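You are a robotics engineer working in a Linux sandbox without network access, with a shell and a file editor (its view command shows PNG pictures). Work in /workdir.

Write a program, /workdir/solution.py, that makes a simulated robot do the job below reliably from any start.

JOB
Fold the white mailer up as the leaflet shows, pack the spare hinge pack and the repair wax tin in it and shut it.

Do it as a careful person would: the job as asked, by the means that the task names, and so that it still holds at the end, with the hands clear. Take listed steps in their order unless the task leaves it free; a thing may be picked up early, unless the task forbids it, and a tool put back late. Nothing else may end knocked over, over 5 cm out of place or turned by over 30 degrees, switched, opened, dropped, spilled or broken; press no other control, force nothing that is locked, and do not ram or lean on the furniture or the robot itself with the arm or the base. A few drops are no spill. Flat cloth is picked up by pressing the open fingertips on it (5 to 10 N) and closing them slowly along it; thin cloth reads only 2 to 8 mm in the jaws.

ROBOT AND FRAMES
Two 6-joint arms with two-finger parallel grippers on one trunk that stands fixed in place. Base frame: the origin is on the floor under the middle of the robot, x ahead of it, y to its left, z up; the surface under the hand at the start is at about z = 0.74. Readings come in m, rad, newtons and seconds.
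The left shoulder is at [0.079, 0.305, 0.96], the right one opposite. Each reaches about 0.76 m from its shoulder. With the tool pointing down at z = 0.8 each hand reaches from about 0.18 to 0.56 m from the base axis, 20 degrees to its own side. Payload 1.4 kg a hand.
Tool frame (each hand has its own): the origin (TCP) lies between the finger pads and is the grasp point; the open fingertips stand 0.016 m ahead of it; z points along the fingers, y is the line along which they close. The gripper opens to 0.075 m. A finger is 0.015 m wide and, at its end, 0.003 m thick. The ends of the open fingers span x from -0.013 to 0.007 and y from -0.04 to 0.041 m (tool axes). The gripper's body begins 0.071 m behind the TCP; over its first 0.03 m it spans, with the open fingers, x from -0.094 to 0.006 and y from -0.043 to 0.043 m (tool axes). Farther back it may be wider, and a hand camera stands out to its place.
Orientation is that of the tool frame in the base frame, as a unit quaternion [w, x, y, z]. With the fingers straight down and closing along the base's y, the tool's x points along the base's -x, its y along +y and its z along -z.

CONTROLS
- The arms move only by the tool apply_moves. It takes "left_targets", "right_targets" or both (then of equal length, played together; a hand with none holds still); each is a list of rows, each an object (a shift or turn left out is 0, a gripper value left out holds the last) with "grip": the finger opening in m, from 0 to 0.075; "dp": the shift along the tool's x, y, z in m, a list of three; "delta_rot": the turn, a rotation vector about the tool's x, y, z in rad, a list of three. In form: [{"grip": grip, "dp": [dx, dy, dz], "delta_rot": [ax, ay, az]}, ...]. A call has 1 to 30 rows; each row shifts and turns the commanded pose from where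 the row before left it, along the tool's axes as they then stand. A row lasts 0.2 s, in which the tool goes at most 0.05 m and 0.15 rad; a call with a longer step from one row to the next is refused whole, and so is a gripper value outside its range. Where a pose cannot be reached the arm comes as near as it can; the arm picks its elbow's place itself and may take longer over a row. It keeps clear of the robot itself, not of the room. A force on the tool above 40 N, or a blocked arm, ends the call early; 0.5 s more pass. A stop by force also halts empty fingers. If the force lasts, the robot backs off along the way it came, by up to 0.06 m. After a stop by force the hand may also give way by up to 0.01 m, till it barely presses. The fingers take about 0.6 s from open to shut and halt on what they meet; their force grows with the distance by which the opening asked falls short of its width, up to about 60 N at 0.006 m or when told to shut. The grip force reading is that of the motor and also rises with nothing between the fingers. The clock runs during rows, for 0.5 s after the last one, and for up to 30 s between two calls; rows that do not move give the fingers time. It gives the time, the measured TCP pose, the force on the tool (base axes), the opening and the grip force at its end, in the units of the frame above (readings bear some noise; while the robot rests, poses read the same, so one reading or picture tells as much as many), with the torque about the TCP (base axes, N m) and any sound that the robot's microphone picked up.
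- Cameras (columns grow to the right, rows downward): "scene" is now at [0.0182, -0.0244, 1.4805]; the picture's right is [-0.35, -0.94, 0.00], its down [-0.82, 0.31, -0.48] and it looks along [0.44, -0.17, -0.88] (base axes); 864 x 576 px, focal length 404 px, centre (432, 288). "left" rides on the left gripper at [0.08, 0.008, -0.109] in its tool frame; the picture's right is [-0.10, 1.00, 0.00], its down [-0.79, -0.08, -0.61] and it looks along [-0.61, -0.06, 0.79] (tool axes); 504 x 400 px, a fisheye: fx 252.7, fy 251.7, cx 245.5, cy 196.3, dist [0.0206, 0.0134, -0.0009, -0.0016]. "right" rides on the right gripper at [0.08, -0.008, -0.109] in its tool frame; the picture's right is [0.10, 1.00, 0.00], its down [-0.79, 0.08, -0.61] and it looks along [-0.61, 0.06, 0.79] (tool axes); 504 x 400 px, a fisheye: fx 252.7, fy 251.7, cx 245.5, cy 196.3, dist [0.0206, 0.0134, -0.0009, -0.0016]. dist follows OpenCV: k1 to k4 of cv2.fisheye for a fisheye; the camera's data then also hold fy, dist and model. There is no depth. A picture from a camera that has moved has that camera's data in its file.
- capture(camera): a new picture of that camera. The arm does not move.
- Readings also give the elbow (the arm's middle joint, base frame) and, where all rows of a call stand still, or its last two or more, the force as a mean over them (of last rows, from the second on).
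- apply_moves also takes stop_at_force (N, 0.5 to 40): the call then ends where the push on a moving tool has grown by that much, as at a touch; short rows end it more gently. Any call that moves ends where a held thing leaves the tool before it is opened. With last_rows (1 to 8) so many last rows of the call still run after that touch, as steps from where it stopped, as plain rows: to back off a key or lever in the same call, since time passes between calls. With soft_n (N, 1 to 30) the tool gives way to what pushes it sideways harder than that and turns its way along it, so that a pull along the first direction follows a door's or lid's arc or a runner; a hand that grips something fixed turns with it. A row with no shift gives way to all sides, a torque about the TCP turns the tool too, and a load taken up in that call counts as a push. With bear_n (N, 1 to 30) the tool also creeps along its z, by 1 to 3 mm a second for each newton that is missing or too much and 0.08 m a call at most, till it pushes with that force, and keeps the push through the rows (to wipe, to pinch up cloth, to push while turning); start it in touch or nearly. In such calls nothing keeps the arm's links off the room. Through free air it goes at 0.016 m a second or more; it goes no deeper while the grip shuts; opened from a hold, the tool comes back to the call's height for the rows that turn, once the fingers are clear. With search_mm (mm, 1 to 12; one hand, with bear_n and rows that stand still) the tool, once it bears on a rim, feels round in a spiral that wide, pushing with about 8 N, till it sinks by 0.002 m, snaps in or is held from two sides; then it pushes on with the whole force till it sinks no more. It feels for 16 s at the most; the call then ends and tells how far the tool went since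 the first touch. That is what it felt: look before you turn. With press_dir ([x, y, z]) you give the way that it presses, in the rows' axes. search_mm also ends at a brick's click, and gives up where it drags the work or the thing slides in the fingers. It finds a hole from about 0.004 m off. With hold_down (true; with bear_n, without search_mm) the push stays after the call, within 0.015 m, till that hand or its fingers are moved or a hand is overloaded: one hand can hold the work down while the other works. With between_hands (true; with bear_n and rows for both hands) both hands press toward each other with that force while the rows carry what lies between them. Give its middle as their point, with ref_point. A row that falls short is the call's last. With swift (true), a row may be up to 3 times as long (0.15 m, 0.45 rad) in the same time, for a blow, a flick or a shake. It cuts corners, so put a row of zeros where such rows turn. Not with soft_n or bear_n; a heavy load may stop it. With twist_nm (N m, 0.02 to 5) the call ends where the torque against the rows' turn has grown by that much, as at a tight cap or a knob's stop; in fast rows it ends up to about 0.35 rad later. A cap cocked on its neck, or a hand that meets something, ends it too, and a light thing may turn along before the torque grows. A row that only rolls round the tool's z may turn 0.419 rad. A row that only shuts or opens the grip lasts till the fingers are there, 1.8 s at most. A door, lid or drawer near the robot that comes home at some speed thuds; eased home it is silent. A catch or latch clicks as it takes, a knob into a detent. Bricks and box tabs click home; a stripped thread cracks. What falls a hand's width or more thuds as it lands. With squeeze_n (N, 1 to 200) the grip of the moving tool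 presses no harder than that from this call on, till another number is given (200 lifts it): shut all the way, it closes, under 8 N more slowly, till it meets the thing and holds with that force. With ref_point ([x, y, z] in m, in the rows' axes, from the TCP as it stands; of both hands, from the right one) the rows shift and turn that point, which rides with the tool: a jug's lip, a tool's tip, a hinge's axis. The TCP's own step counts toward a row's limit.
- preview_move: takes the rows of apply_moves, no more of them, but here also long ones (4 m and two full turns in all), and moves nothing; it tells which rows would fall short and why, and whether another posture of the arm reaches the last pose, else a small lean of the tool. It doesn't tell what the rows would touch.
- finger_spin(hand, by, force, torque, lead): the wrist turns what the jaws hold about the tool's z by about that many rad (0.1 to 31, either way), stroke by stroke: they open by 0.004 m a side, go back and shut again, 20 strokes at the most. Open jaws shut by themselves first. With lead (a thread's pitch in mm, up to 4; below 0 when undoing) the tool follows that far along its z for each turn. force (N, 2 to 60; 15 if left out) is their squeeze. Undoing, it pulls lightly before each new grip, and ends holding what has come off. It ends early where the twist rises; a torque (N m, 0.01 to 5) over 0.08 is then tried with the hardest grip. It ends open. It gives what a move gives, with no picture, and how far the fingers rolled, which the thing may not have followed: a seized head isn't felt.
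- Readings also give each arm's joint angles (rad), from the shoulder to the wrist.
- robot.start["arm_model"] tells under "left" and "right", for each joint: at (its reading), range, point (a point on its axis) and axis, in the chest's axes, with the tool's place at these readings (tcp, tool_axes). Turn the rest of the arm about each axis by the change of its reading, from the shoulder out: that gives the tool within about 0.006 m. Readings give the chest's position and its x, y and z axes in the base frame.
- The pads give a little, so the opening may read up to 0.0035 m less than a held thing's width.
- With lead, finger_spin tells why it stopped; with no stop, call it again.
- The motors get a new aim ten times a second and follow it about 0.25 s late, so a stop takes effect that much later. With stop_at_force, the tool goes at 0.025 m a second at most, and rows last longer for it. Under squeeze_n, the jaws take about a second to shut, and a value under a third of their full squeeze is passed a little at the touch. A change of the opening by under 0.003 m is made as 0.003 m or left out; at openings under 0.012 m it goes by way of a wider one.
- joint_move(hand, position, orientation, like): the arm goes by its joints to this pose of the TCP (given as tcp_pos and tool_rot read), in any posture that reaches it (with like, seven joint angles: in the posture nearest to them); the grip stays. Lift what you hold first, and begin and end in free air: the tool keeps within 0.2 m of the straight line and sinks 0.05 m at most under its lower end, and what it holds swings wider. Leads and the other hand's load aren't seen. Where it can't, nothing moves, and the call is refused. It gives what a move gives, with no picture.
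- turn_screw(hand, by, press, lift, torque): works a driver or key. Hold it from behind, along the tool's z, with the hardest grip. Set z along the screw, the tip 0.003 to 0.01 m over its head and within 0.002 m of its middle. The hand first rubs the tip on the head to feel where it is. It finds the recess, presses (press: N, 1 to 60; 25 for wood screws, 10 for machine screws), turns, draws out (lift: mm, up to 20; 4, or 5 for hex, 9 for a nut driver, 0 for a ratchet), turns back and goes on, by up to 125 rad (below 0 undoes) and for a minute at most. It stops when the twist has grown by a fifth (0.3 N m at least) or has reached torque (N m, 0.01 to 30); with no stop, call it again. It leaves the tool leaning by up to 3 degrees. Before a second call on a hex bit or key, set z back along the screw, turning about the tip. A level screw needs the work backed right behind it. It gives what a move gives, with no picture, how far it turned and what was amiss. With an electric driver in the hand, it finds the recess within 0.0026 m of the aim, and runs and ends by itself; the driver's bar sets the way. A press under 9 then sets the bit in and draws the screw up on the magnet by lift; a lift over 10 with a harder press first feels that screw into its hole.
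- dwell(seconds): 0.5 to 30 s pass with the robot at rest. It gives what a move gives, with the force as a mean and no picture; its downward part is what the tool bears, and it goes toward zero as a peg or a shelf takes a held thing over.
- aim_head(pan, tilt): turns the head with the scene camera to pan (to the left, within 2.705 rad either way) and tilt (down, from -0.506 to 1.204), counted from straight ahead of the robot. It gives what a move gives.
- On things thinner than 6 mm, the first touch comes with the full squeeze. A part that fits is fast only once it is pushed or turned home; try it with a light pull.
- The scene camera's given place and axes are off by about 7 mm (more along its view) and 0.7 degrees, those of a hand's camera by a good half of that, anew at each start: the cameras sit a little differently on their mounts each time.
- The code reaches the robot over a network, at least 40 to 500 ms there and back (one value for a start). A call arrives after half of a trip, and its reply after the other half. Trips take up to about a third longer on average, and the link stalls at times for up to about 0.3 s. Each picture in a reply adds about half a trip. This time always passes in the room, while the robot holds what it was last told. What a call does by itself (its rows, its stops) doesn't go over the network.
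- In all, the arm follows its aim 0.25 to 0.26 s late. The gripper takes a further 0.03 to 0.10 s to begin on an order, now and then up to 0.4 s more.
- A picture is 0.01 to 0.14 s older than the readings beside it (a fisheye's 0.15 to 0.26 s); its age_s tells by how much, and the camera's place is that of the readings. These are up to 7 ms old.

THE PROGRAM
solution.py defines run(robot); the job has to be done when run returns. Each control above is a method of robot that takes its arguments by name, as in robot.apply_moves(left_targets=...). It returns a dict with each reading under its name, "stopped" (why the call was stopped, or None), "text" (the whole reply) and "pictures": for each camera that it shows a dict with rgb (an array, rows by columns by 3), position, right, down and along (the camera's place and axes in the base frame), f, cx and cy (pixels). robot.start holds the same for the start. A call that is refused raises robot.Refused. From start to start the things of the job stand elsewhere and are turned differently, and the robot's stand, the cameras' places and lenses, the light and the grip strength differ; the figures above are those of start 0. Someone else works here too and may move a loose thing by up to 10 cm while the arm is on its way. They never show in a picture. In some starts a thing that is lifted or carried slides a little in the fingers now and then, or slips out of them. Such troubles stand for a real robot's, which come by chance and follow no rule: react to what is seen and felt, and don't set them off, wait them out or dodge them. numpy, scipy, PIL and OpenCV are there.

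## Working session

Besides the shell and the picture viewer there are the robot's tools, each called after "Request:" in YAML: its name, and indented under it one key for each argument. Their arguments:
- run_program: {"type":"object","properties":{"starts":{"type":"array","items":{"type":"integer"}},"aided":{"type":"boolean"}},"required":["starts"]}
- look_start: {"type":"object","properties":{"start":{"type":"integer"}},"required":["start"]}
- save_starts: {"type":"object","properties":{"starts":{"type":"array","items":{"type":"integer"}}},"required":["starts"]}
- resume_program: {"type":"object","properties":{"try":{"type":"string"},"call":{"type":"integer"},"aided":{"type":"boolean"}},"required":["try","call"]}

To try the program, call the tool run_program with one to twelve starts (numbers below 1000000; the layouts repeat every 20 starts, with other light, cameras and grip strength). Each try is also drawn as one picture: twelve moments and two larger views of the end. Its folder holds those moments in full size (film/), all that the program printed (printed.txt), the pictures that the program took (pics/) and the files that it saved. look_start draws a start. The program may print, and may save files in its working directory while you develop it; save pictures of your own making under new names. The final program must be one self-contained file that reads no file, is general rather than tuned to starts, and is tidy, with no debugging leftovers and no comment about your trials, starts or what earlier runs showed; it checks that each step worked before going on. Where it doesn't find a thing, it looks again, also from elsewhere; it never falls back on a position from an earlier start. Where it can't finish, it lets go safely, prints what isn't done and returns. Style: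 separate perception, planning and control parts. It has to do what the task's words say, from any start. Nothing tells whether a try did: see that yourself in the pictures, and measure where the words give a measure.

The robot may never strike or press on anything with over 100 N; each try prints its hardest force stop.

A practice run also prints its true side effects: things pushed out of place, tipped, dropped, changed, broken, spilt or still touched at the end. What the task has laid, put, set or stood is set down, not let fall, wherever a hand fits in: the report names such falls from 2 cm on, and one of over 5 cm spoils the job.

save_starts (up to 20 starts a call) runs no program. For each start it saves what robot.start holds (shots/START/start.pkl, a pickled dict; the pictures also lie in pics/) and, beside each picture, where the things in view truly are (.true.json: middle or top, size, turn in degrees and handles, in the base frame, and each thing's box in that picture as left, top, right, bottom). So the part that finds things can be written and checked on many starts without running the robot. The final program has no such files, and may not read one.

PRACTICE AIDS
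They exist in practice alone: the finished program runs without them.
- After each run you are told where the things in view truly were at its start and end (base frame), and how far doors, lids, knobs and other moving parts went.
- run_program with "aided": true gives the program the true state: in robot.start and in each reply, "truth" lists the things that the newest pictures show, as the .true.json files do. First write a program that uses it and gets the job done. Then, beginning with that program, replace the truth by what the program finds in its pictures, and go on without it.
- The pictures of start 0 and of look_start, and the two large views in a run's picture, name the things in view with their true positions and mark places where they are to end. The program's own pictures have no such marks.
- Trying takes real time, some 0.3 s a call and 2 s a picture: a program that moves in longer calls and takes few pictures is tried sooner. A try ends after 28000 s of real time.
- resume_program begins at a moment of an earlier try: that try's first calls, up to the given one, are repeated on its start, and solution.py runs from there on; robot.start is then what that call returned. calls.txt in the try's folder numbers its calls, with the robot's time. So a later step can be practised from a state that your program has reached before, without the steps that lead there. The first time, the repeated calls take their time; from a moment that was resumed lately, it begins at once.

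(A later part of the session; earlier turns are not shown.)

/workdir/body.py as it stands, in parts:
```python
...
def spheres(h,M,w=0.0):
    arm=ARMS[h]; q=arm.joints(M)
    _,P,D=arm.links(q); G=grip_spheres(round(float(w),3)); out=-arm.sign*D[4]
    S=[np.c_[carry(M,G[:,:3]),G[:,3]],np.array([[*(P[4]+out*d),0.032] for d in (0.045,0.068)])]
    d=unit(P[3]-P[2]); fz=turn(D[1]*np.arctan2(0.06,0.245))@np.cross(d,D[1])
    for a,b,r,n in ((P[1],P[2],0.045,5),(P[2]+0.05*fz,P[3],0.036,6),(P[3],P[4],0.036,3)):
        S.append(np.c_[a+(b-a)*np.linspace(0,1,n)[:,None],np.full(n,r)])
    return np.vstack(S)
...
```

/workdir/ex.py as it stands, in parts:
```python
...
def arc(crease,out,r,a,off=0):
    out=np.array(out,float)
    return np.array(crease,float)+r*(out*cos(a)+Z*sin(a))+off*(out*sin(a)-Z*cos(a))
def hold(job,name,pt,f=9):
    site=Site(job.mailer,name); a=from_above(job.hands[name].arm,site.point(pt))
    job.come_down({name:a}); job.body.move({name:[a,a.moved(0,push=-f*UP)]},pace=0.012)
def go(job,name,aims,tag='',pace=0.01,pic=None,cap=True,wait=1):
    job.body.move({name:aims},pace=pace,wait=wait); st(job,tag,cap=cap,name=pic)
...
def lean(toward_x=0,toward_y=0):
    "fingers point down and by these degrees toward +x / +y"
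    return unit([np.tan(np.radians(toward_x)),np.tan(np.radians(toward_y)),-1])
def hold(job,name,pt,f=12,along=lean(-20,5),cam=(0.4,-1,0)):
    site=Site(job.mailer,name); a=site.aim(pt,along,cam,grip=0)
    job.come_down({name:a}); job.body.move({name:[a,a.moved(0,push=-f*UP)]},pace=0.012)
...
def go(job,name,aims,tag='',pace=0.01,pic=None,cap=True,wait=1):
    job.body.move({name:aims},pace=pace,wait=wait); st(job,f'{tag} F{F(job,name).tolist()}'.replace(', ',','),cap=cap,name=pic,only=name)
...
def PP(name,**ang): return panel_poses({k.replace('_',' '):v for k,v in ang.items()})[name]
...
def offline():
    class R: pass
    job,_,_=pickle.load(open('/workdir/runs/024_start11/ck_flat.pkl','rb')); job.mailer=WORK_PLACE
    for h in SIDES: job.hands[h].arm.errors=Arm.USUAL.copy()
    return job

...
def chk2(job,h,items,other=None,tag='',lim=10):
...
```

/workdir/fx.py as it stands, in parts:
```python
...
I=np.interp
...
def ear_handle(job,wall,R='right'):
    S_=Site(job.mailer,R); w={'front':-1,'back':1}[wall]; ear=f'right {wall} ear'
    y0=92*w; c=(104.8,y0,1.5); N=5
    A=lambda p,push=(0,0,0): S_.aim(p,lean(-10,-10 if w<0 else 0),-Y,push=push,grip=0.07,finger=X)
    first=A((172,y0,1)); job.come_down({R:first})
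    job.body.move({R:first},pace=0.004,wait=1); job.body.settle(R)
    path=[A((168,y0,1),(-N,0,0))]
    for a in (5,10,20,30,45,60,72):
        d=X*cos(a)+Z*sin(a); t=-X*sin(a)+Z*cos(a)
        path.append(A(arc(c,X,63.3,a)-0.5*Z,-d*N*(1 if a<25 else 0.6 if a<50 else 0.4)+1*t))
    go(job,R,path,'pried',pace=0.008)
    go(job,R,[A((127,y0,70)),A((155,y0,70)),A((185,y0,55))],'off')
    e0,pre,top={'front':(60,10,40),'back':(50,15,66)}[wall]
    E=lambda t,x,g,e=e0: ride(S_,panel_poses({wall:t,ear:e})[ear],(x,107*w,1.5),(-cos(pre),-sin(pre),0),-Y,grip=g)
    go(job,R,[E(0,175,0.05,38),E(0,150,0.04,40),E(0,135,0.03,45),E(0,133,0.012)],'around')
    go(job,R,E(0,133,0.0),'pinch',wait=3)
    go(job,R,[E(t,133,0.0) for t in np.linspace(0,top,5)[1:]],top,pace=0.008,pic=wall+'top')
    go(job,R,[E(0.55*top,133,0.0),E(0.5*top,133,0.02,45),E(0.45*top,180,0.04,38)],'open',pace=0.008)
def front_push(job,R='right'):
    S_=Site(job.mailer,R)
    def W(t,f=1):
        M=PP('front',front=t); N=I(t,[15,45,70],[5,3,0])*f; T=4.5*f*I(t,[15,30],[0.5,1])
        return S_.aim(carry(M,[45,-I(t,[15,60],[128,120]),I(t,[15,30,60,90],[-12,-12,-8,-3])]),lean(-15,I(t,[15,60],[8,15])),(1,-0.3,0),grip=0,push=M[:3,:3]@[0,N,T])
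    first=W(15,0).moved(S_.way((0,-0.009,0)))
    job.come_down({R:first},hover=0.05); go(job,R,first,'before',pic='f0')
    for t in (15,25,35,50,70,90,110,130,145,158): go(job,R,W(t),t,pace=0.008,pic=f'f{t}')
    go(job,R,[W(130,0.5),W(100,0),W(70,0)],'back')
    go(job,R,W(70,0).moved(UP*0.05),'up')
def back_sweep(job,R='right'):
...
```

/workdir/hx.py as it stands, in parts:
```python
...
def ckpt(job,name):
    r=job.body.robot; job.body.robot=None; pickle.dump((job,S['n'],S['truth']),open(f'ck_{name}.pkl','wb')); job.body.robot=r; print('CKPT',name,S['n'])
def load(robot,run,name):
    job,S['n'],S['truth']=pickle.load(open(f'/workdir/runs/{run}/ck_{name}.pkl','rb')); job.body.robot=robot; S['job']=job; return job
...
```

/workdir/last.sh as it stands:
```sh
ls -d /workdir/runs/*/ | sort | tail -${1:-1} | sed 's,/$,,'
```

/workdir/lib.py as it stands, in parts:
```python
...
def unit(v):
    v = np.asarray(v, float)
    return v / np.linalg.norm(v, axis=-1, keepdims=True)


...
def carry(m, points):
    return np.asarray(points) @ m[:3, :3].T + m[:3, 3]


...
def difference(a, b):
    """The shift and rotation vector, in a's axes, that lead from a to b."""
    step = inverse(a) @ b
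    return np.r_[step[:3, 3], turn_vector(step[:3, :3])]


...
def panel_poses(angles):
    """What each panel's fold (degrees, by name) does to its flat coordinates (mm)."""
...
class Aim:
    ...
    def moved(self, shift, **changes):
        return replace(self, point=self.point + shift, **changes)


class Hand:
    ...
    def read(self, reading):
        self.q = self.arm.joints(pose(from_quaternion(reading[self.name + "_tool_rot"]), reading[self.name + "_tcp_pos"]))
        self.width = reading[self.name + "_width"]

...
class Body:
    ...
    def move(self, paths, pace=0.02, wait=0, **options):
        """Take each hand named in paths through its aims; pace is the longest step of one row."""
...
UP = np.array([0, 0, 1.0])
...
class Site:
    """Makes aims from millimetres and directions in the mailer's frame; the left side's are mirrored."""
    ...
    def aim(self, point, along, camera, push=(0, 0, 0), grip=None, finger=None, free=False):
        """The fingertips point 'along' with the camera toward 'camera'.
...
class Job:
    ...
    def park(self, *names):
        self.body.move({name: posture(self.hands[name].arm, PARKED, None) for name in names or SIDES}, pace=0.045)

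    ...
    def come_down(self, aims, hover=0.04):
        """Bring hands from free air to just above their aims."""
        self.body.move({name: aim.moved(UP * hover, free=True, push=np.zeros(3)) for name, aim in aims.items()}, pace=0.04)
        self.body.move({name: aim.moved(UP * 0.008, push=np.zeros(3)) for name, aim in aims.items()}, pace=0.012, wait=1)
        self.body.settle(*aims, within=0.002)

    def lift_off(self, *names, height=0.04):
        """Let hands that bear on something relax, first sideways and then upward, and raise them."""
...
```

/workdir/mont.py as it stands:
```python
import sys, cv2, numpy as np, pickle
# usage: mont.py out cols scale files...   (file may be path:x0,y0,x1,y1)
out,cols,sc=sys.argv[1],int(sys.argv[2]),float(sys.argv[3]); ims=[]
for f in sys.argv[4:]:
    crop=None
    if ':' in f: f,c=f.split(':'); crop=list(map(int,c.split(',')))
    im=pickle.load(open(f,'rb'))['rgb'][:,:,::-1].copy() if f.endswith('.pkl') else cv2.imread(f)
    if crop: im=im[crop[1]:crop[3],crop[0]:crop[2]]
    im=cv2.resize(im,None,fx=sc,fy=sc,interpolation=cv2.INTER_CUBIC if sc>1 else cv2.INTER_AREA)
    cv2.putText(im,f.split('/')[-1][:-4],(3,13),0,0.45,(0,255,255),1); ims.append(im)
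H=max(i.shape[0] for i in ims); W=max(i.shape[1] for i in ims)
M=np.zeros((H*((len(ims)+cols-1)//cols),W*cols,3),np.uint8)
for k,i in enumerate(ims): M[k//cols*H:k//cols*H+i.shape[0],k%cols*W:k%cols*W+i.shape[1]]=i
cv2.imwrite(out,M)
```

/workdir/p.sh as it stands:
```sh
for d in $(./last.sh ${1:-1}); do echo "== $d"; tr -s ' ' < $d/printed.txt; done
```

Request:
resume_program:
  try: "024_start11"
  call: 88
  aided: true

```text
start 11: the program ran to its end; ended at 361 s after 97 calls; force stops 0; side effects: none; picture: runs/035_start11/film.png
truly, at the start (base frame, m): white mailer middle [0.395, 0.06, 0.741], turned -97.0 degrees; spare hinge pack middle [0.352, 0.373, 0.75], turned -128.0 degrees; white mailer inside top [0.399, 0.06, 0.743], turned -97.0 degrees; repair wax tin middle [0.491, -0.223, 0.749], turned -63.0 degrees; white mailer left front ear middle [0.315, 0.207, 0.741], turned to -0.0 degrees (shut 90.0, open 0.0); white mailer front wall middle [0.297, 0.073, 0.741], turned to 0.0 degrees (shut 90.0, open 0.0); white mailer left outer wall middle [0.413, 0.2, 0.741], turned to 0.0 degrees (shut 90.0, open 0.0); white mailer left wall top middle [0.418, 0.236, 0.741], turned to 0.0 degrees (shut 90.0, open 0.0); white mailer left inner wall middle [0.422, 0.271, 0.741], turned to 0.0 degrees (shut 90.0, open 0.0); white mailer left back ear middle [0.509, 0.181, 0.741], turned to 0.0 degrees (shut 90.0, open 0.0); white mailer right front ear middle [0.28, -0.061, 0.741], turned to -0.0 degrees (shut 90.0, open 0.0); white mailer back wall middle [0.493, 0.048, 0.741], turned to -0.0 degrees (shut 90.0, open 0.0); white mailer right outer wall middle [0.376, -0.079, 0.741], turned to 0.0 degrees (shut 90.0, open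 0.0); white mailer right inner wall middle [0.367, -0.15, 0.741], turned to 0.0 degrees (shut 90.0, open 0.0); white mailer right wall top middle [0.372, -0.115, 0.741], turned to 0.0 degrees (shut 90.0, open 0.0); white mailer right back ear middle [0.474, -0.086, 0.741], turned to 0.0 degrees (shut 90.0, open 0.0)
truly, at the end (base frame, m): white mailer middle [0.355, -0.007, 0.742], turned -89.0 degrees; spare hinge pack middle [0.416, 0.424, 0.75], turned -124.0 degrees; white mailer inside top [0.359, -0.007, 0.743], turned -89.0 degrees; repair wax tin middle [0.403, -0.443, 0.749], turned -94.0 degrees; white mailer right inner wall middle [0.358, -0.219, 0.742], turned to -0.0 degrees (shut 90.0, open 0.0); white mailer left inner wall middle [0.353, 0.205, 0.742], turned to 0.2 degrees (shut 90.0, open 0.0); white mailer right wall top middle [0.358, -0.184, 0.742], turned to 0.1 degrees (shut 90.0, open 0.0); white mailer right front ear middle [0.292, -0.128, 0.782], turned to 58.5 degrees (shut 90.0, open 0.0); white mailer left wall top middle [0.353, 0.17, 0.742], turned to -0.2 degrees (shut 90.0, open 0.0); white mailer left front ear middle [0.268, 0.127, 0.766], turned to 0.0 degrees (shut 90.0, open 0.0); white mailer right outer wall middle [0.357, -0.148, 0.742], turned to 0.0 degrees (shut 90.0, open 0.0); white mailer left outer wall middle [0.353, 0.134, 0.742], turned to 0.0 degrees (shut 90.0, open 0.0)
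truly, parts that move: white mailer left front ear turns from 90 (shut) to 0 (open) degrees: -0 at the start, -0 to -0 on the way, 0 at the end; white mailer front wall turns from 90 (shut) to 0 (open) degrees: 0 at the start, 0 to 92.5 on the way, 53 at the end; white mailer left outer wall turns from 90 (shut) to 0 (open) degrees: 0 at the start, 0 to 0.1 on the way, 0 at the end; white mailer left wall top turns from 90 (shut) to 0 (open) degrees: 0 at the start, -0.2 to 0 on the way, -0.2 at the end; white mailer left inner wall turns from 90 (shut) to 0 (open) degrees: 0 at the start, 0 to 0.3 on the way, 0.2 at the end; white mailer left back ear turns from 90 (shut) to 0 (open) degrees: 0 at the start, 0 to 0.1 on the way, 0.1 at the end; white mailer right front ear turns from 90 (shut) to 0 (open) degrees: -0 at the start, -0 to 70.8 on the way, 58.5 at the end; white mailer back wall turns from 90 (shut) to 0 (open) degrees: -0 at the start, -0 to -0 on the way, 0 at the end
```

```bash
cd /workdir && sh p.sh
```

```text
== /workdir/runs/035_start11
98 pried F[5.0,-1.4,2.9] R[125,-92,61]m[1,0,0]w70.3 | rfe=71 @354,-6,741,-90
100 off F[-1.2,1.4,2.2] R[185,-92,53]m[0,0,-3]w70.3 | rfe=34 @354,-6,741,-90
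102 around F[-0.1,-0.7,-3.4] R[121,-110,23]m[2,-3,-3]w12.4 | rfe=52 @354,-6,741,-90
104 pinch F[0.4,-1.2,1.4] R[119,-109,24]m[0,-2,-2]w2.1 | rfe=60 @354,-6,741,-90
106 40 F[-0.8,-5.7,1.6] R[119,-85,46]m[0,-4,-1]w2.1 | F=40 rfe=60 @354,-6,741,-90
108 open F[-1.1,-0.1,-2.3] R[165,-93,56]m[1,-2,-2]w39.7 | F=18 rfe=35 @354,-6,741,-90
CKPT front1 108
112 before F[-0.0,0.5,1.3] R[47,-139,4]m[2,-1,0] | F=10 rfe=59 @355,-6,741,-89
114 15 F[3.1,-8.9,3.0] R[46,-131,6]m[1,-2,1] | F=10 rfe=59 @355,-6,741,-89
116 25 F[1.1,-5.4,-3.1] R[46,-128,13]m[1,-2,-2] | F=16 rfe=59 @355,-6,741,-89
118 35 F[0.8,-6.5,-3.2] R[46,-125,22]m[1,-3,-2] | F=25 rfe=59 @355,-6,741,-89
120 50 F[0.3,-8.0,-3.0] R[46,-119,33]m[1,-9,-4] | F=36 rfe=59 @355,-6,741,-89
122 70 F[1.4,-7.2,0.3] R[46,-104,48]m[1,-12,-1] | F=54 rfe=59 @355,-6,741,-89
124 90 F[3.5,-6.2,4.7] R[45,-71,60]m[0,0,5] | F=87 rfe=59 @355,-6,741,-89
126 110 F[4.1,-11.5,6.5] R[46,-65,54]m[1,-13,1] | F=92 rfe=59 @355,-7,741,-89
128 130 F[5.5,-16.5,18.9] R[46,-65,52]m[1,-30,6] | F=92 rfe=59 @355,-7,741,-89
130 145 F[6.4,-17.4,22.6] R[45,-67,45]m[0,-42,9] | F=92 rfe=59 @355,-7,741,-89
132 158 F[7.3,-19.0,25.7] R[44,-70,35]m[-1,-52,10] | F=92 rfe=59 @355,-7,741,-89
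134 back F[-2.6,2.2,-1.6] R[50,-97,45]m[5,-5,-5] | F=65 rfe=58 @355,-7,741,-89
136 up F[-1.7,-0.5,-3.8] R[46,-92,98]m[1,0,-2] | F=53 rfe=58 @355,-7,741,-89
CKPT front2 136
150 pried F[2.0,-6.0,0.3] R[116,90,56]m[-9,-2,-6]w69.9 | F=53 rfe=58 @355,-7,741,-89
152 off F[-1.1,4.5,-0.6] R[186,91,52]m[1,-1,-3]w69.9 | F=53 rfe=58 @355,-7,741,-89
154 around F[0.6,5.8,-1.9] R[124,105,19]m[1,-2,-4]w12.0 | F=53 rfe=58 @355,-7,741,-89
156 pinch F[-0.4,5.8,-2.5] R[125,105,18]m[2,-2,-5] | F=53 rfe=58? @355,-7,741,-89
159 66 F[-0.0,1.0,2.9] R[124,63,48]m[1,0,1] | F=53 rfe=58 @355,-7,741,-89
162 open F[-1.3,-4.3,1.3] R[164,79,61]m[0,0,0]w40.1 | F=53 rfe=58 @355,-7,741,-89
CKPT back1 166
168 under F[1.3,7.6,-3.8] R[135,215,37]m[1,-4,-2] | F=53? rfe=58? @355,-7,742,-89
170 80 F[0.5,6.2,-1.8] R[99,99,136]m[-1,-9,1] | F=53? rfe=58 @355,-7,742,-89
172 100 F[0.7,2.6,-2.0] R[94,45,107]m[0,-16,-3] | F=53 rfe=58 @355,-7,742,-89
174 115 F[0.7,5.1,-2.4] R[92,19,75]m[3,-21,-8] | F=53 rfe=58 @355,-7,742,-89
176 130 F[1.8,0.4,1.8] R[93,1,39]m[8,-32,-15] | F=53 rfe=58 @355,-7,742,-89
178 145 F[0.2,4.9,-2.7] R[97,-12,21]m[12,-31,-20] | F=53 rfe=58 @355,-7,742,-89
180 158 F[1.6,0.6,2.3] R[101,-14,8]m[16,-25,-21] | F=53 rfe=58 @355,-7,742,-89
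182 out F[-2.9,-6.8,0.9] R[184,133,130]m[2,0,2] | F=53 rfe=58 @355,-7,742,-89
185 end | F=53? rfe=58 @355,-7,742,-89
CKPT walls 185
 
```

```bash
cd /workdir && R=runs/035_start11; ls $R/pics | head -40 | tr '\n' ' '; sed -n 136,152p $R/calls.txt | cut -c1-150; python mont.py tmp/a.png 3 1.3 $(for n in fronttop f0 f110 backtop end; do echo $R/$n.pkl:260,130,660,420; done)
```

```text
113_scene.json 113_scene.png 124_scene.json 124_scene.png 126_scene.json 126_scene.png 128_scene.json 128_scene.png 130_scene.json 130_scene.png 132_scene.json 132_scene.png 134_scene.json 134_scene.png 138_scene.json 138_scene.png 140_scene.json 140_scene.png 142_scene.json 142_scene.png 144_scene.json 144_scene.png 146_scene.json 146_scene.png 148_scene.json 148_scene.png 150_scene.json 150_scene.png 152_scene.json 152_scene.png 154_scene.json 154_scene.png 156_scene.json 156_scene.png 158_scene.json 158_scene.png 160_scene.json 160_scene.png 162_scene.json 162_scene.png 136 261.8 s capture
137 264.4 s apply_moves
138 265.9 s apply_moves
139 267.5 s apply_moves
140 268.8 s apply_moves
141 270.8 s apply_moves
142 274.4 s apply_moves
143 276.0 s apply_moves
144 277.2 s apply_moves
145 278.4 s apply_moves
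146 279.9 s apply_moves
147 281.2 s apply_moves
148 282.4 s apply_moves
149 286.6 s apply_moves
150 286.9 s capture
151 289.8 s apply_moves
152 290.1 s capture
```

View /workdir/tmp/a.png

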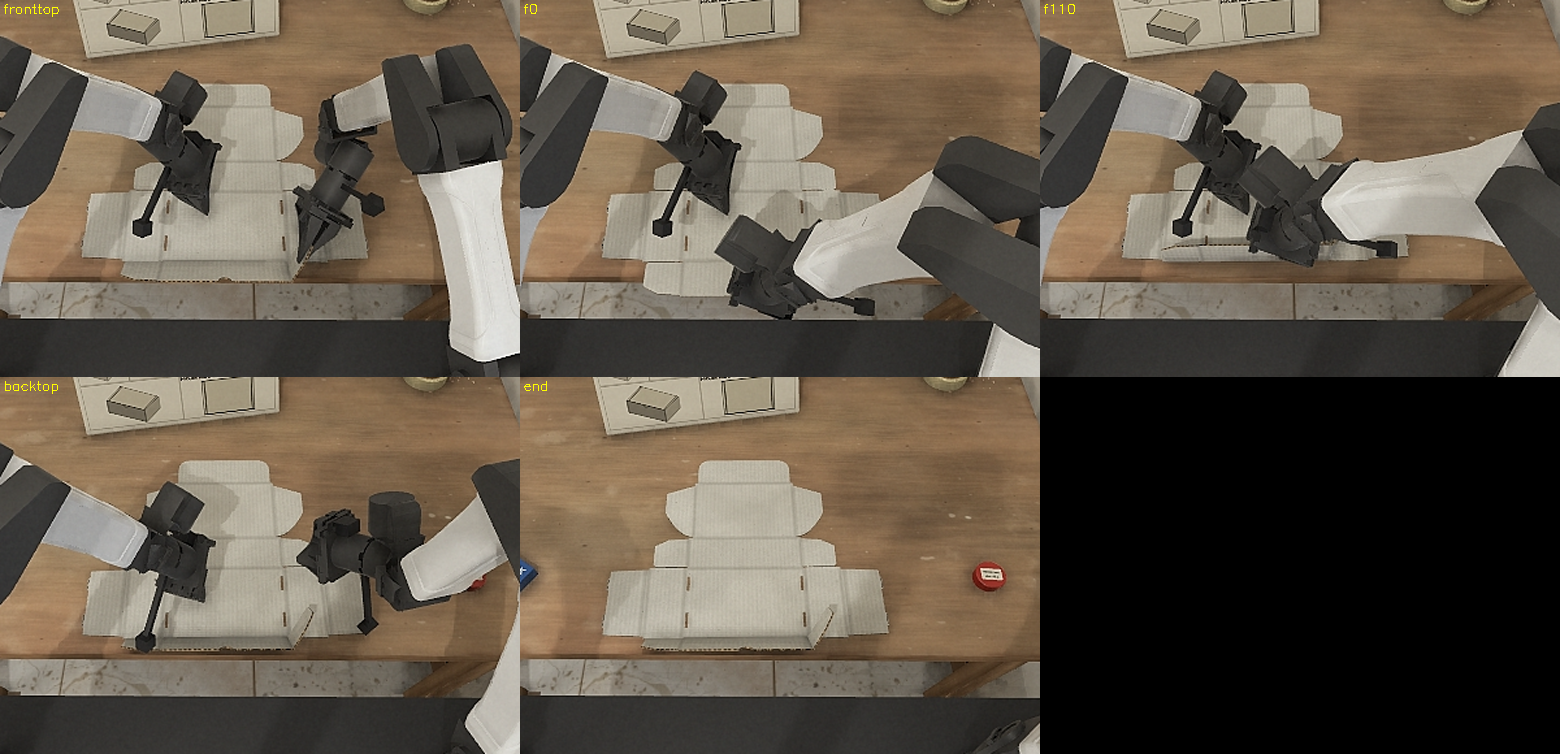

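```bash
cd /workdir && python - <<'EOF'
s=open('fx.py').read()
a=s.index("    first=A((172"); b=s.index("    go(job,R,path,'pried'")
s=s[:a]+"""    first=A((174,y0,0)); job.come_down({R:first})
    go(job,R,[first,first.moved(0,push=-2.5*UP)],'touch',pace=0.005,cap=False)
    go(job,R,A((168,y0,0),(-N,0,-2)),'in',pace=0.004,cap=False)
    go(job,R,A((168,y0,0.5),(-N,0,0)),'in',pace=0.004,cap=False)
    path=[]
    for a in (5,10,20,30,45,60,68):
        d=X*cos(a)+Z*sin(a); t=-X*sin(a)+Z*cos(a)
        path.append(A(arc(c,X,63.3,a)-0.5*Z,-d*N*(1 if a<25 else 0.6 if a<50 else 0.4)+1*t))
"""+s[b:]
s=s.replace("""def front_push(""","""    P=lambda e,g: S_.aim(carry(panel_poses({wall:0.43*top,ear:e})[ear],(152,100*w,3)),lean(-20,-8 if w<0 else 0),-Y,grip=g)
    go(job,R,[E(0.45*top,200,0.02,50),P(40,0).moved(UP*0.03),P(40,0),P(10,0),P(-17,0)],'flat',pace=0.012)
    go(job,R,[P(10,0).moved(UP*0.05)],'up',pace=0.02)
def front_push(""")
open('fx.py','w').write(s)
EOF
```

```text
(no output)
```

Request:
resume_program:
  try: "024_start11"
  call: 88
  aided: true

```text
start 11: the program ran to its end; ended at 248 s after 32 calls; force stops 0; side effects: spares box is still touched; picture: runs/036_start11/film.png
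truly, at the start (base frame, m): white mailer middle [0.395, 0.06, 0.741], turned -97.0 degrees; spare hinge pack middle [0.352, 0.373, 0.75], turned -128.0 degrees; white mailer inside top [0.399, 0.06, 0.743], turned -97.0 degrees; repair wax tin middle [0.491, -0.223, 0.749], turned -63.0 degrees; white mailer left front ear middle [0.315, 0.207, 0.741], turned to -0.0 degrees (shut 90.0, open 0.0); white mailer front wall middle [0.297, 0.073, 0.741], turned to 0.0 degrees (shut 90.0, open 0.0); white mailer left outer wall middle [0.413, 0.2, 0.741], turned to 0.0 degrees (shut 90.0, open 0.0); white mailer left wall top middle [0.418, 0.236, 0.741], turned to 0.0 degrees (shut 90.0, open 0.0); white mailer left inner wall middle [0.422, 0.271, 0.741], turned to 0.0 degrees (shut 90.0, open 0.0); white mailer left back ear middle [0.509, 0.181, 0.741], turned to 0.0 degrees (shut 90.0, open 0.0); white mailer right front ear middle [0.28, -0.061, 0.741], turned to -0.0 degrees (shut 90.0, open 0.0); white mailer back wall middle [0.493, 0.048, 0.741], turned to -0.0 degrees (shut 90.0, open 0.0); white mailer right outer wall middle [0.376, -0.079, 0.741], turned to 0.0 degrees (shut 90.0, open 0.0); white mailer right inner wall middle [0.367, -0.15, 0.741], turned to 0.0 degrees (shut 90.0, open 0.0); white mailer right wall top middle [0.372, -0.115, 0.741], turned to 0.0 degrees (shut 90.0, open 0.0); white mailer right back ear middle [0.474, -0.086, 0.741], turned to 0.0 degrees (shut 90.0, open 0.0)
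truly, at the end (base frame, m): white mailer middle [0.354, -0.006, 0.741], turned -90.0 degrees; spare hinge pack middle [0.416, 0.424, 0.75], turned -124.0 degrees; white mailer inside top [0.358, -0.006, 0.743], turned -90.0 degrees; white mailer front wall middle [0.256, -0.006, 0.747], turned to 9.5 degrees (shut 90.0, open 0.0); white mailer back wall middle [0.454, -0.006, 0.742], turned to 0.0 degrees (shut 90.0, open 0.0); white mailer right front ear middle [0.258, -0.14, 0.753], turned to 12.1 degrees (shut 90.0, open 0.0); white mailer left outer wall middle [0.354, 0.135, 0.742], turned to 0.0 degrees (shut 90.0, open 0.0); white mailer left back ear middle [0.452, 0.129, 0.742], turned to 0.1 degrees (shut 90.0, open 0.0); white mailer left wall top middle [0.354, 0.171, 0.742], turned to -0.0 degrees (shut 90.0, open 0.0); white mailer left front ear middle [0.257, 0.129, 0.747], turned to 0.0 degrees (shut 90.0, open 0.0); white mailer right outer wall middle [0.354, -0.147, 0.742], turned to 0.0 degrees (shut 90.0, open 0.0); white mailer left inner wall middle [0.354, 0.206, 0.742], turned to 0.0 degrees (shut 90.0, open 0.0); white mailer lid middle [0.551, -0.006, 0.742], turned to -0.0 degrees (shut 90.0, open 0.0); white mailer right back ear middle [0.452, -0.141, 0.742], turned to 0.1 degrees (shut 90.0, open 0.0); white mailer right wall top middle [0.354, -0.183, 0.742], turned to 0.0 degrees (shut 90.0, open 0.0); white mailer left lid wing middle [0.552, 0.116, 0.742], turned to 0.0 degrees (shut 90.0, open 0.0)
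truly, parts that move: white mailer left front ear turns from 90 (shut) to 0 (open) degrees: -0 at the start, -0 to -0 on the way, 0 at the end; white mailer front wall turns from 90 (shut) to 0 (open) degrees: 0 at the start, 0 to 39.5 on the way, 9.5 at the end; white mailer left outer wall turns from 90 (shut) to 0 (open) degrees: 0 at the start, 0 to 0 on the way, 0 at the end; white mailer left wall top turns from 90 (shut) to 0 (open) degrees: 0 at the start, 0 to 0 on the way, -0 at the end; white mailer left inner wall turns from 90 (shut) to 0 (open) degrees: 0 at the start, 0 to 0 on the way, 0 at the end; white mailer left back ear turns from 90 (shut) to 0 (open) degrees: 0 at the start, 0 to 0.1 on the way, 0.1 at the end; white mailer right front ear turns from 90 (shut) to 0 (open) degrees: -0 at the start, -0.1 to 69.2 on the way, 12.1 at the end; white mailer back wall turns from 90 (shut) to 0 (open) degrees: -0 at the start, -0 to -0 on the way, 0 at the end
```

```bash
cd /workdir && sh p.sh
```

```text
== /workdir/runs/036_start11
100 touch F[0.1,1.0,9.2] R[172,-90,1]m[-2,2,1]w70.1 | 
101 in F[7.8,-3.4,5.9] R[166,-89,1]m[-2,3,1]w70.8 | 
102 in F[6.5,-0.4,-3.2] R[166,-89,1]m[-2,3,1]w70.8 | 
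104 pried F[4.6,-2.5,1.8] R[127,-89,60]m[-1,3,1]w70.3 | rfe=69 @354,-6,741,-90
106 off F[-1.4,0.2,1.5] R[183,-90,57]m[-2,2,2]w70.3 | rfe=34 @354,-6,741,-90
108 around F[2.0,-0.9,-3.0] R[119,-108,25]m[0,-1,-1]w12.4 | rfe=54 @354,-6,741,-90
110 pinch F[0.8,-0.7,0.4] R[119,-107,25]m[0,0,-1]w2.1 | rfe=60 @354,-6,741,-90
112 40 F[0.2,-7.4,1.8] R[119,-83,45]m[0,-2,-1]w2.1 | F=40 rfe=61 @354,-6,741,-90
114 open F[-0.8,-0.9,-2.3] R[163,-91,58]m[-1,0,0]w39.7 | F=18 rfe=34 @354,-6,741,-90
116 flat F[2.3,1.3,6.4] R[149,-101,5]m[-1,1,5] | @354,-6,741,-90
118 up F[-1.1,-1.6,-2.6] R[149,-94,71]m[-2,1,0] | F=10 rfe=12 @354,-6,741,-90
CKPT front1 118
 ! 120 right hand out of reach, approached as far as the arm can: row 4 (row 4: the arm would meet the robot's body; short by 0.008 m and 0.035 rad)
TROUBLE 120 a move was cut short: out of reach ['run:7', 'front_push:33', 'come_down:794', 'move:613']
 
```

```bash
cd /workdir && cat > solution.py <<'EOF'
import sys; sys.path.insert(0,'/workdir')
from fx import *
import re
@guard
def run(robot):
    job=load(robot,'024_start11','flat'); R='right'; h=job.hands[R]; S_=Site(WORK_PLACE,R)
    job.body.move({R:S_.aim((45,-60,60),lean(-10,0),(1,-0.5,0),free=True)},pace=0.04)
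    def row(a,b):
        s=difference(a,b); return dict(dp=s[:3].tolist(),delta_rot=s[3:].tolist())
    first=True
    for x,z,al,cam,w in [(45,z,lean(-15,l),cam,0) for cam in ((1,-.3,0),(1,0,0),(1,-1,0),(0,-1,0)) for l in (0,15) for z in (5,55)]+[(120,25,unit((-0.5,-.17,-.87)),-Y,w) for w in (0,0.04)]+[(168,z,lean(-10,-10),-Y,0.07) for z in (0,60)]:
        a=S_.aim((x,-30,z),al,cam).tool; b=S_.aim((x,-200,z),al,cam).tool
        r=robot.preview_move(right_targets=[dict(row(h.command,a),grip=w),row(a,b)])
        if first: print(r['text']); first=False
        m=re.search(r'row 2[^\n]*?short by ([\d.]+)',r['text'])
        if not m or 'row 1' in r['text']: print(x,z,cam,r['text'][:200]); continue
        y=-200+float(m.group(1))*1000; Sp=body.spheres(R,S_.aim((x,y,z),al,cam).tool,w)
        lo=np.array([-0.078,-0.405,0.86]); hi=np.array([0.145,0.405,0.893]); d=np.linalg.norm(Sp[:,:3]-np.clip(Sp[:,:3],lo,hi),axis=1)-Sp[:,3]
        o=np.argsort(d); names=[]
        for i in o:
            if body.NAMES[i] not in [n for n,_ in names]: names.append((body.NAMES[i],int(d[i]*1000)))
        print(x,z,al.round(2),cam,w,'y',y,names[:3],'body' in r['text'])
EOF
```

```text
(no output)
```

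Request:
resume_program:
  try: "024_start11"
  call: 88
  aided: false

```text
start 11: the program ran to its end; ended at 194 s after 21 calls; force stops 0; side effects: none; picture: runs/037_start11/film.png
truly, at the start (base frame, m): white mailer middle [0.395, 0.06, 0.741], turned -97.0 degrees; spare hinge pack middle [0.352, 0.373, 0.75], turned -128.0 degrees; white mailer inside top [0.399, 0.06, 0.743], turned -97.0 degrees; repair wax tin middle [0.491, -0.223, 0.749], turned -63.0 degrees; white mailer left front ear middle [0.315, 0.207, 0.741], turned to -0.0 degrees (shut 90.0, open 0.0); white mailer front wall middle [0.297, 0.073, 0.741], turned to 0.0 degrees (shut 90.0, open 0.0); white mailer left outer wall middle [0.413, 0.2, 0.741], turned to 0.0 degrees (shut 90.0, open 0.0); white mailer left wall top middle [0.418, 0.236, 0.741], turned to 0.0 degrees (shut 90.0, open 0.0); white mailer left inner wall middle [0.422, 0.271, 0.741], turned to 0.0 degrees (shut 90.0, open 0.0); white mailer left back ear middle [0.509, 0.181, 0.741], turned to 0.0 degrees (shut 90.0, open 0.0); white mailer right front ear middle [0.28, -0.061, 0.741], turned to -0.0 degrees (shut 90.0, open 0.0); white mailer back wall middle [0.493, 0.048, 0.741], turned to -0.0 degrees (shut 90.0, open 0.0); white mailer right outer wall middle [0.376, -0.079, 0.741], turned to 0.0 degrees (shut 90.0, open 0.0); white mailer right inner wall middle [0.367, -0.15, 0.741], turned to 0.0 degrees (shut 90.0, open 0.0); white mailer right wall top middle [0.372, -0.115, 0.741], turned to 0.0 degrees (shut 90.0, open 0.0); white mailer right back ear middle [0.474, -0.086, 0.741], turned to 0.0 degrees (shut 90.0, open 0.0)
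truly, at the end (base frame, m): white mailer middle [0.354, -0.005, 0.741], turned -90.0 degrees; spare hinge pack middle [0.416, 0.424, 0.75], turned -124.0 degrees; white mailer inside top [0.358, -0.005, 0.743], turned -90.0 degrees; white mailer front wall middle [0.255, -0.006, 0.742], turned to 0.0 degrees (shut 90.0, open 0.0); white mailer right front ear middle [0.257, -0.14, 0.742], turned to 0.0 degrees (shut 90.0, open 0.0); white mailer right outer wall middle [0.354, -0.146, 0.742], turned to 0.0 degrees (shut 90.0, open 0.0); white mailer right wall top middle [0.354, -0.182, 0.742], turned to 0.0 degrees (shut 90.0, open 0.0); white mailer back wall middle [0.453, -0.005, 0.742], turned to 0.0 degrees (shut 90.0, open 0.0); white mailer right inner wall middle [0.354, -0.218, 0.742], turned to 0.0 degrees (shut 90.0, open 0.0); white mailer right back ear middle [0.452, -0.14, 0.742], turned to 0.1 degrees (shut 90.0, open 0.0); white mailer left front ear middle [0.256, 0.129, 0.742], turned to 0.0 degrees (shut 90.0, open 0.0); white mailer left outer wall middle [0.354, 0.135, 0.742], turned to 0.0 degrees (shut 90.0, open 0.0); white mailer left wall top middle [0.354, 0.171, 0.742], turned to -0.0 degrees (shut 90.0, open 0.0); white mailer left back ear middle [0.452, 0.129, 0.742], turned to 0.1 degrees (shut 90.0, open 0.0); white mailer lid middle [0.551, -0.005, 0.742], turned to -0.0 degrees (shut 90.0, open 0.0); white mailer left inner wall middle [0.354, 0.207, 0.742], turned to 0.0 degrees (shut 90.0, open 0.0)
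truly, parts that move: white mailer left front ear turns from 90 (shut) to 0 (open) degrees: -0 at the start, -0 to -0 on the way, 0 at the end; white mailer front wall turns from 90 (shut) to 0 (open) degrees: 0 at the start, 0 to 0 on the way, 0 at the end; white mailer left outer wall turns from 90 (shut) to 0 (open) degrees: 0 at the start, 0 to 0 on the way, 0 at the end; white mailer left wall top turns from 90 (shut) to 0 (open) degrees: 0 at the start, 0 to 0 on the way, -0 at the end; white mailer left inner wall turns from 90 (shut) to 0 (open) degrees: 0 at the start, 0 to 0 on the way, 0 at the end; white mailer left back ear turns from 90 (shut) to 0 (open) degrees: 0 at the start, 0 to 0.1 on the way, 0.1 at the end; white mailer right front ear turns from 90 (shut) to 0 (open) degrees: -0 at the start, -0 to -0 on the way, 0 at the end; white mailer back wall turns from 90 (shut) to 0 (open) degrees: -0 at the start, -0 to -0 on the way, 0 at the end
```

```bash
cd /workdir && sh p.sh
```

```text
== /workdir/runs/037_start11
right hand would fall short: row 2 (row 2: the arm would meet the robot's body; short by 0.049 m and 0.0 rad; no clear posture reaches the last pose from here)
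45 5 [-0.26 0. -0.97] (1, -0.3, 0) 0 y -151.0 [('cam', 12), ('body', 21), ('arm', 21)] True
45 55 [-0.26 0. -0.97] (1, -0.3, 0) 0 y -163.0 [('cam', 2), ('body', 6), ('stalk', 21)] True
45 5 [-0.25 0.25 -0.94] (1, -0.3, 0) 0 y -127.0 [('cam', 13), ('stalk', 19), ('arm', 21)] True
45 55 [-0.25 0.25 -0.94] (1, -0.3, 0) 0 y -134.0 [('cam', 2), ('body', 10), ('stalk', 15)] True
45 5 [-0.26 0. -0.97] (1, 0, 0) 0 y -144.0 [('arm', 21), ('body', 22), ('mot', 35)] True
45 55 [-0.26 0. -0.97] (1, 0, 0) 0 y -165.0 [('body', 1), ('f68', 19), ('arm', 21)] True
45 5 [-0.25 0.25 -0.94] (1, 0, 0) 0 y -116.0 [('arm', 19), ('body', 22), ('mot', 23)] True
45 55 [-0.25 0.25 -0.94] (1, 0, 0) 0 y -134.0 [('body', 4), ('mot', 18), ('arm', 21)] True
45 5 [-0.26 0. -0.97] (1, -1, 0) 0 y -112.0 [('cam', 10), ('arm', 21), ('stalk', 33)] True
45 55 [-0.26 0. -0.97] (1, -1, 0) 0 y -168.0 [('cam', -2), ('body', 12), ('stalk', 15)] True
45 5 [-0.25 0.25 -0.94] (1, -1, 0) 0 y -83.0 [('cam', 17), ('arm', 21), ('stalk', 31)] True
45 55 [-0.25 0.25 -0.94] (1, -1, 0) 0 y -147.0 [('cam', -19), ('stalk', -2), ('body', 6)] True
45 5 [-0.26 0. -0.97] (0, -1, 0) 0 y -101.0 [('cam', -5), ('arm', 21), ('stalk', 24)] True
45 55 [-0.26 0. -0.97] (0, -1, 0) 0 y -179.0 [('cam', 14), ('arm', 21), ('body', 22)] True
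45 5 [-0.25 0.25 -0.94] (0, -1, 0) 0 y -54.0 [('cam', 12), ('arm', 21), ('stalk', 37)] True
45 55 [-0.25 0.25 -0.94] (0, -1, 0) 0 y -161.0 [('cam', -12), ('stalk', 6), ('body', 14)] True
120 25 [-0.49 -0.17 -0.85] [-0. -1. -0.] 0 y -186.0 [('cam', -16), ('stalk', -10), ('arm', 21)] True
120 25 [-0.49 -0.17 -0.85] [-0. -1. -0.] 0.04 y -186.0 [('cam', -16), ('stalk', -10), ('arm', 21)] True
168 0 [-0.17 -0.17 -0.97] [-0. -1. -0.] 0.07 y -188.0 [('cam', -19), ('stalk', -12), ('arm', 21)] True
168 60 [-0.17 -0.17 -0.97] [-0. -1. -0.] 0.07 y -180.0 [('arm', 21), ('f52', 30), ('f38', 31)] True
 
```

```bash
cd /workdir
python - <<'EOF'
s=open('fx.py').read()
a=s.index("    P=lambda e,g:"); b=s.index("def front_push")
s=s[:a]+"""    P=lambda e,f=0: S_.aim(carry(panel_poses({wall:0.43*top,ear:e})[ear],(148,80*w,3)),lean(-25,-8 if w<0 else 0),-Y,grip=0,push=(0,0,-f))
    go(job,R,[E(0.45*top,200,0.02,50),P(35).moved(UP*0.03),P(35),P(15),P(0,1)],'flat',pace=0.012)
    go(job,R,[P(10).moved(UP*0.06)],'up',pace=0.02)
"""+s[b:]
s=s.replace("""S_.aim(carry(M,[45,-I(t,[15,60],[128,120]),I(t,[15,30,60,90],[-12,-12,-8,-3])]),lean(-15,I(t,[15,60],[8,15])),(1,-0.3,0),grip=0,""",
"""S_.aim(carry(M,[70,-I(t,[15,60],[129,121]),I(t,[15,30,60,90],[-11,-10,-5,0])]),lean(-15,I(t,[15,60],[8,15])),(1,-0.1,0),grip=0.07,finger=-Y,""")
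open('fx.py','w').write(s)
EOF
cat > solution.py <<'EOF'
import sys; sys.path.insert(0,'/workdir')
from fx import *
@guard
def run(robot):
    job=load(robot,'024_start11','flat')
    hold(job,'left',(40,25,3),20,along=lean(-25,0))
    ear_handle(job,'front'); ckpt(job,'front1'); front_push(job); ckpt(job,'front2')
    job.lift_off('left',height=0.02); hold(job,'left',(35,5,3),18,along=lean(-25,15))
    ear_handle(job,'back')
    job.lift_off('left',height=0.08); hold(job,'left',(195,20,3),25,along=lean(-25,0),cam=-Y); ckpt(job,'back1')
    back_sweep(job); job.lift_off('left'); job.park(); st(job,'end',name='end'); ckpt(job,'walls')
EOF
cat > tmp/t.py <<'EOF'
import sys; sys.path.insert(0,'/workdir')
from fx import *
job=offline(); R=Site(job.mailer,'right'); L=Site(job.mailer,'left')
H=L.aim((40,25,3),lean(-25,0),(0.4,-1,0))
it=[(t,R.aim(carry(PP('front',front=t),[70,-I(t,[15,60],[129,121]),I(t,[15,30,60,90],[-11,-10,-5,0])]),lean(-15,I(t,[15,60],[8,15])),(1,-0.1,0),grip=0.07,finger=-Y),{'front':t}) for t in (15,30,60,90,120,150)]
chk2(job,'right',it,other=H)
EOF
python tmp/t.py
```

```text
   15 q3:0.66 p59 f33 g94 F0:f14 [0.9, 0.4, 2.4, 0.1, 1.5, -0.6]
   30 q3:0.66 p56 f49 g92 F0:f14 [0.9, 0.3, 2.4, 0.2, 1.5, -0.6]
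   60 q3:0.70 p70 f72 g88 F0:f14 [0.9, 0.2, 2.3, 0.2, 1.6, -0.6]
   90 q3:0.81 p101 f82 g81 F-1:f4 [0.8, 0.3, 2.2, 0.3, 1.6, -0.7]
   120 q3:0.89 p128 f76 g69 F0:f4 [0.7, 0.3, 2.2, 0.3, 1.5, -0.8]
   150 q3:0.94 p151 f56 g57 F0:f4 [0.7, 0.4, 2.1, 0.2, 1.5, -0.8]
```

Request:
resume_program:
  try: "024_start11"
  call: 88
  aided: true

```text
start 11: the program ran to its end; ended at 376 s after 107 calls; force stops 0; side effects: none; picture: runs/038_start11/film.png
truly, at the start (base frame, m): white mailer middle [0.395, 0.06, 0.741], turned -97.0 degrees; spare hinge pack middle [0.352, 0.373, 0.75], turned -128.0 degrees; white mailer inside top [0.399, 0.06, 0.743], turned -97.0 degrees; repair wax tin middle [0.491, -0.223, 0.749], turned -63.0 degrees; white mailer left front ear middle [0.315, 0.207, 0.741], turned to -0.0 degrees (shut 90.0, open 0.0); white mailer front wall middle [0.297, 0.073, 0.741], turned to 0.0 degrees (shut 90.0, open 0.0); white mailer left outer wall middle [0.413, 0.2, 0.741], turned to 0.0 degrees (shut 90.0, open 0.0); white mailer left wall top middle [0.418, 0.236, 0.741], turned to 0.0 degrees (shut 90.0, open 0.0); white mailer left inner wall middle [0.422, 0.271, 0.741], turned to 0.0 degrees (shut 90.0, open 0.0); white mailer left back ear middle [0.509, 0.181, 0.741], turned to 0.0 degrees (shut 90.0, open 0.0); white mailer right front ear middle [0.28, -0.061, 0.741], turned to -0.0 degrees (shut 90.0, open 0.0); white mailer back wall middle [0.493, 0.048, 0.741], turned to -0.0 degrees (shut 90.0, open 0.0); white mailer right outer wall middle [0.376, -0.079, 0.741], turned to 0.0 degrees (shut 90.0, open 0.0); white mailer right inner wall middle [0.367, -0.15, 0.741], turned to 0.0 degrees (shut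 90.0, open 0.0); white mailer right wall top middle [0.372, -0.115, 0.741], turned to 0.0 degrees (shut 90.0, open 0.0); white mailer right back ear middle [0.474, -0.086, 0.741], turned to 0.0 degrees (shut 90.0, open 0.0)
truly, at the end (base frame, m): white mailer middle [0.365, -0.009, 0.741], turned -85.0 degrees; spare hinge pack middle [0.416, 0.424, 0.75], turned -124.0 degrees; white mailer inside top [0.369, -0.009, 0.743], turned -85.0 degrees; repair wax tin middle [0.403, -0.443, 0.749], turned -94.0 degrees; white mailer right inner wall middle [0.383, -0.22, 0.742], turned to 0.1 degrees (shut 90.0, open 0.0); white mailer right front ear middle [0.298, -0.149, 0.771], turned to 12.5 degrees (shut 90.0, open 0.0); white mailer left inner wall middle [0.347, 0.202, 0.742], turned to 0.3 degrees (shut 90.0, open 0.0); white mailer right wall top middle [0.38, -0.185, 0.742], turned to 0.1 degrees (shut 90.0, open 0.0); white mailer left wall top middle [0.35, 0.167, 0.742], turned to -0.3 degrees (shut 90.0, open 0.0); white mailer left front ear middle [0.27, 0.118, 0.767], turned to 0.0 degrees (shut 90.0, open 0.0); white mailer right outer wall middle [0.377, -0.15, 0.742], turned to 0.0 degrees (shut 90.0, open 0.0)
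truly, parts that move: white mailer left front ear turns from 90 (shut) to 0 (open) degrees: -0 at the start, -0 to -0 on the way, 0 at the end; white mailer front wall turns from 90 (shut) to 0 (open) degrees: 0 at the start, 0 to 99.4 on the way, 55.8 at the end; white mailer left outer wall turns from 90 (shut) to 0 (open) degrees: 0 at the start, 0 to 0.1 on the way, 0 at the end; white mailer left wall top turns from 90 (shut) to 0 (open) degrees: 0 at the start, -0.3 to 0 on the way, -0.3 at the end; white mailer left inner wall turns from 90 (shut) to 0 (open) degrees: 0 at the start, 0 to 0.3 on the way, 0.3 at the end; white mailer left back ear turns from 90 (shut) to 0 (open) degrees: 0 at the start, 0 to 0.1 on the way, 0.1 at the end; white mailer right front ear turns from 90 (shut) to 0 (open) degrees: -0 at the start, -1 to 67.9 on the way, 12.5 at the end; white mailer back wall turns from 90 (shut) to 0 (open) degrees: -0 at the start, -0 to -0 on the way, 0 at the end
```

```bash
cd /workdir && sh p.sh
```

```text
== /workdir/runs/038_start11
96 touch F[0.9,0.5,7.6] R[174,-93,1]m[0,0,1]w70.3 | 
97 in F[8.3,-3.4,5.4] R[166,-92,2]m[-2,0,2]w70.8 | 
98 in F[6.5,-1.0,-2.2] R[166,-91,2]m[-2,1,1]w70.8 | 
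100 pried F[4.8,-3.8,2.0] R[128,-91,60]m[-1,1,1]w70.3 | rfe=68 @354,-6,741,-90
102 off F[-1.5,0.5,2.0] R[185,-93,54]m[0,-1,-1]w70.3 | rfe=32 @354,-6,741,-90
104 around F[0.8,-0.2,-3.5] R[121,-108,24]m[2,-1,-2]w12.4 | rfe=52 @354,-6,741,-90
106 pinch F[0.0,-0.2,0.8] R[119,-108,25]m[0,-1,-1]w2.1 | rfe=60 @354,-6,741,-90
108 40 F[-1.0,-6.4,0.5] R[119,-84,46]m[0,-2,-1]w2.1 | F=40 rfe=61 @354,-6,741,-90
110 open F[-0.6,-0.8,-3.1] R[165,-92,57]m[1,-1,-1]w40.3 | F=17 rfe=33 @354,-6,741,-90
112 flat F[-1.9,-0.4,2.9] R[149,-80,8]m[1,-1,1] | F=15 @354,-6,741,-90
114 up F[0.0,-1.5,-1.9] R[149,-77,74]m[1,0,0] | F=15 rfe=12 @354,-6,741,-90
CKPT front1 114
119 before F[-0.1,0.4,2.8] R[71,-141,5]m[1,-2,-1]w69.9 | F=15 rfe=12 @354,-6,741,-90
121 15 F[3.0,-7.7,2.6] R[69,-126,8]m[-1,4,2]w70.3 | F=15 rfe=12 @354,-6,741,-90
123 25 F[1.6,-3.8,-4.0] R[70,-122,18]m[0,5,1]w70.6 | F=24 rfe=12 @354,-6,741,-90
125 35 F[1.0,-4.3,-3.8] R[69,-116,27]m[-1,4,0]w70.6 | F=33 rfe=12 @354,-6,741,-90
127 50 F[0.5,-4.6,-3.7] R[69,-109,37]m[-1,0,-2]w70.6 | F=45 rfe=12 @355,-6,741,-90
129 70 F[-0.5,-5.2,-3.3] R[69,-89,52]m[-1,1,0]w70.3 | F=67 rfe=12 @355,-6,741,-90
131 90 F[2.2,-7.5,0.2] R[69,-67,57]m[-1,1,1]w70.3 | F=88 rfe=12 @355,-6,741,-90
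133 110 F[2.5,-9.4,5.1] R[69,-56,54]m[-1,-7,1]w70.3 | F=99 rfe=12 @355,-6,741,-90
135 130 F[2.2,-11.1,5.6] R[70,-58,41]m[0,-25,-3]w70.6 | F=99 rfe=12 @355,-6,741,-90
137 145 F[1.6,-10.0,6.7] R[71,-59,28]m[1,-37,-6]w70.6 | F=99 rfe=11 @355,-6,741,-90
139 158 F[1.4,-11.5,6.7] R[74,-63,14]m[4,-47,-9]w70.8 | F=90 rfe=12 @355,-6,741,-90
141 back F[-2.1,2.9,-1.9] R[71,-90,50]m[1,0,-1]w69.9 | F=56 rfe=12 @365,-9,741,-85
143 up F[-0.7,-1.0,-2.8] R[71,-89,101]m[1,0,0]w69.9 | F=56 rfe=12 @365,-9,741,-85
CKPT front2 143
151 touch F[0.1,1.3,8.4] R[176,92,2]m[2,0,2]w69.9 | 
152 in F[3.8,-4.8,2.4] R[148,88,3]m[-20,-4,3]w70.1 | 
153 in F[1.9,-2.9,0.7] R[143,87,4]m[-25,-5,3]w69.9 | 
155 pried F[3.1,-5.6,-0.3] R[121,90,57]m[-7,-2,-3]w69.9 | F=56 rfe=12 @365,-9,741,-85
157 off F[-2.6,5.6,-1.1] R[185,91,54]m[0,-1,-1]w69.9 | F=56 rfe=12 @365,-9,741,-85
159 around F[0.6,7.7,-1.4] R[125,106,20]m[2,-1,-3]w12.0 | F=56 rfe=12 @365,-9,741,-85
161 pinch F[-0.3,8.8,-2.4] R[125,105,19]m[2,-2,-4] | F=56 rfe=12 @365,-9,741,-85
164 66 F[1.0,0.5,2.3] R[124,62,47]m[1,-1,0] | F=56 rfe=12 @365,-9,741,-85
167 open F[-0.9,-5.1,1.2] R[164,78,62]m[0,-1,1]w40.1 | F=56 rfe=12 @365,-9,741,-85
169 flat F[-0.3,-5.0,1.7] R[150,74,6]m[2,-4,-4] | F=56 rfe=12 @365,-9,741,-85
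171 up F[1.2,0.4,-2.2] R[148,73,75]m[0,-1,0] | F=56 rfe=12 @365,-9,741,-85
CKPT back1 176
178 under F[0.5,5.7,-3.5] R[132,215,35]m[-1,-3,-4] | F=56? rfe=12? @365,-9,742,-85
180 80 F[0.5,4.5,-1.6] R[98,99,135]m[-2,-9,0] | F=56? rfe=12 @365,-9,742,-85
182 100 F[1.4,3.2,-2.2] R[93,45,105]m[-1,-16,-5] | F=56 rfe=12 @365,-9,742,-85
184 115 F[1.6,4.5,-1.8] R[91,18,73]m[2,-23,-10] | F=56 rfe=12 @365,-9,742,-85
186 130 F[0.3,-0.4,1.7] R[91,1,38]m[6,-32,-16] | F=56 rfe=12 @365,-9,742,-85
188 145 F[-0.0,3.8,-2.2] R[98,-14,20]m[13,-33,-21] | F=56 rfe=12 @365,-9,742,-85
190 158 F[0.2,0.1,2.3] R[100,-14,8]m[15,-24,-21] | F=56 rfe=12 @365,-9,742,-85
192 out F[-3.5,-5.8,0.7] R[182,132,129]m[0,-1,1] | F=56 rfe=12 @365,-9,742,-85
195 end | F=56? rfe=12 @365,-9,741,-85
CKPT walls 195
 
```

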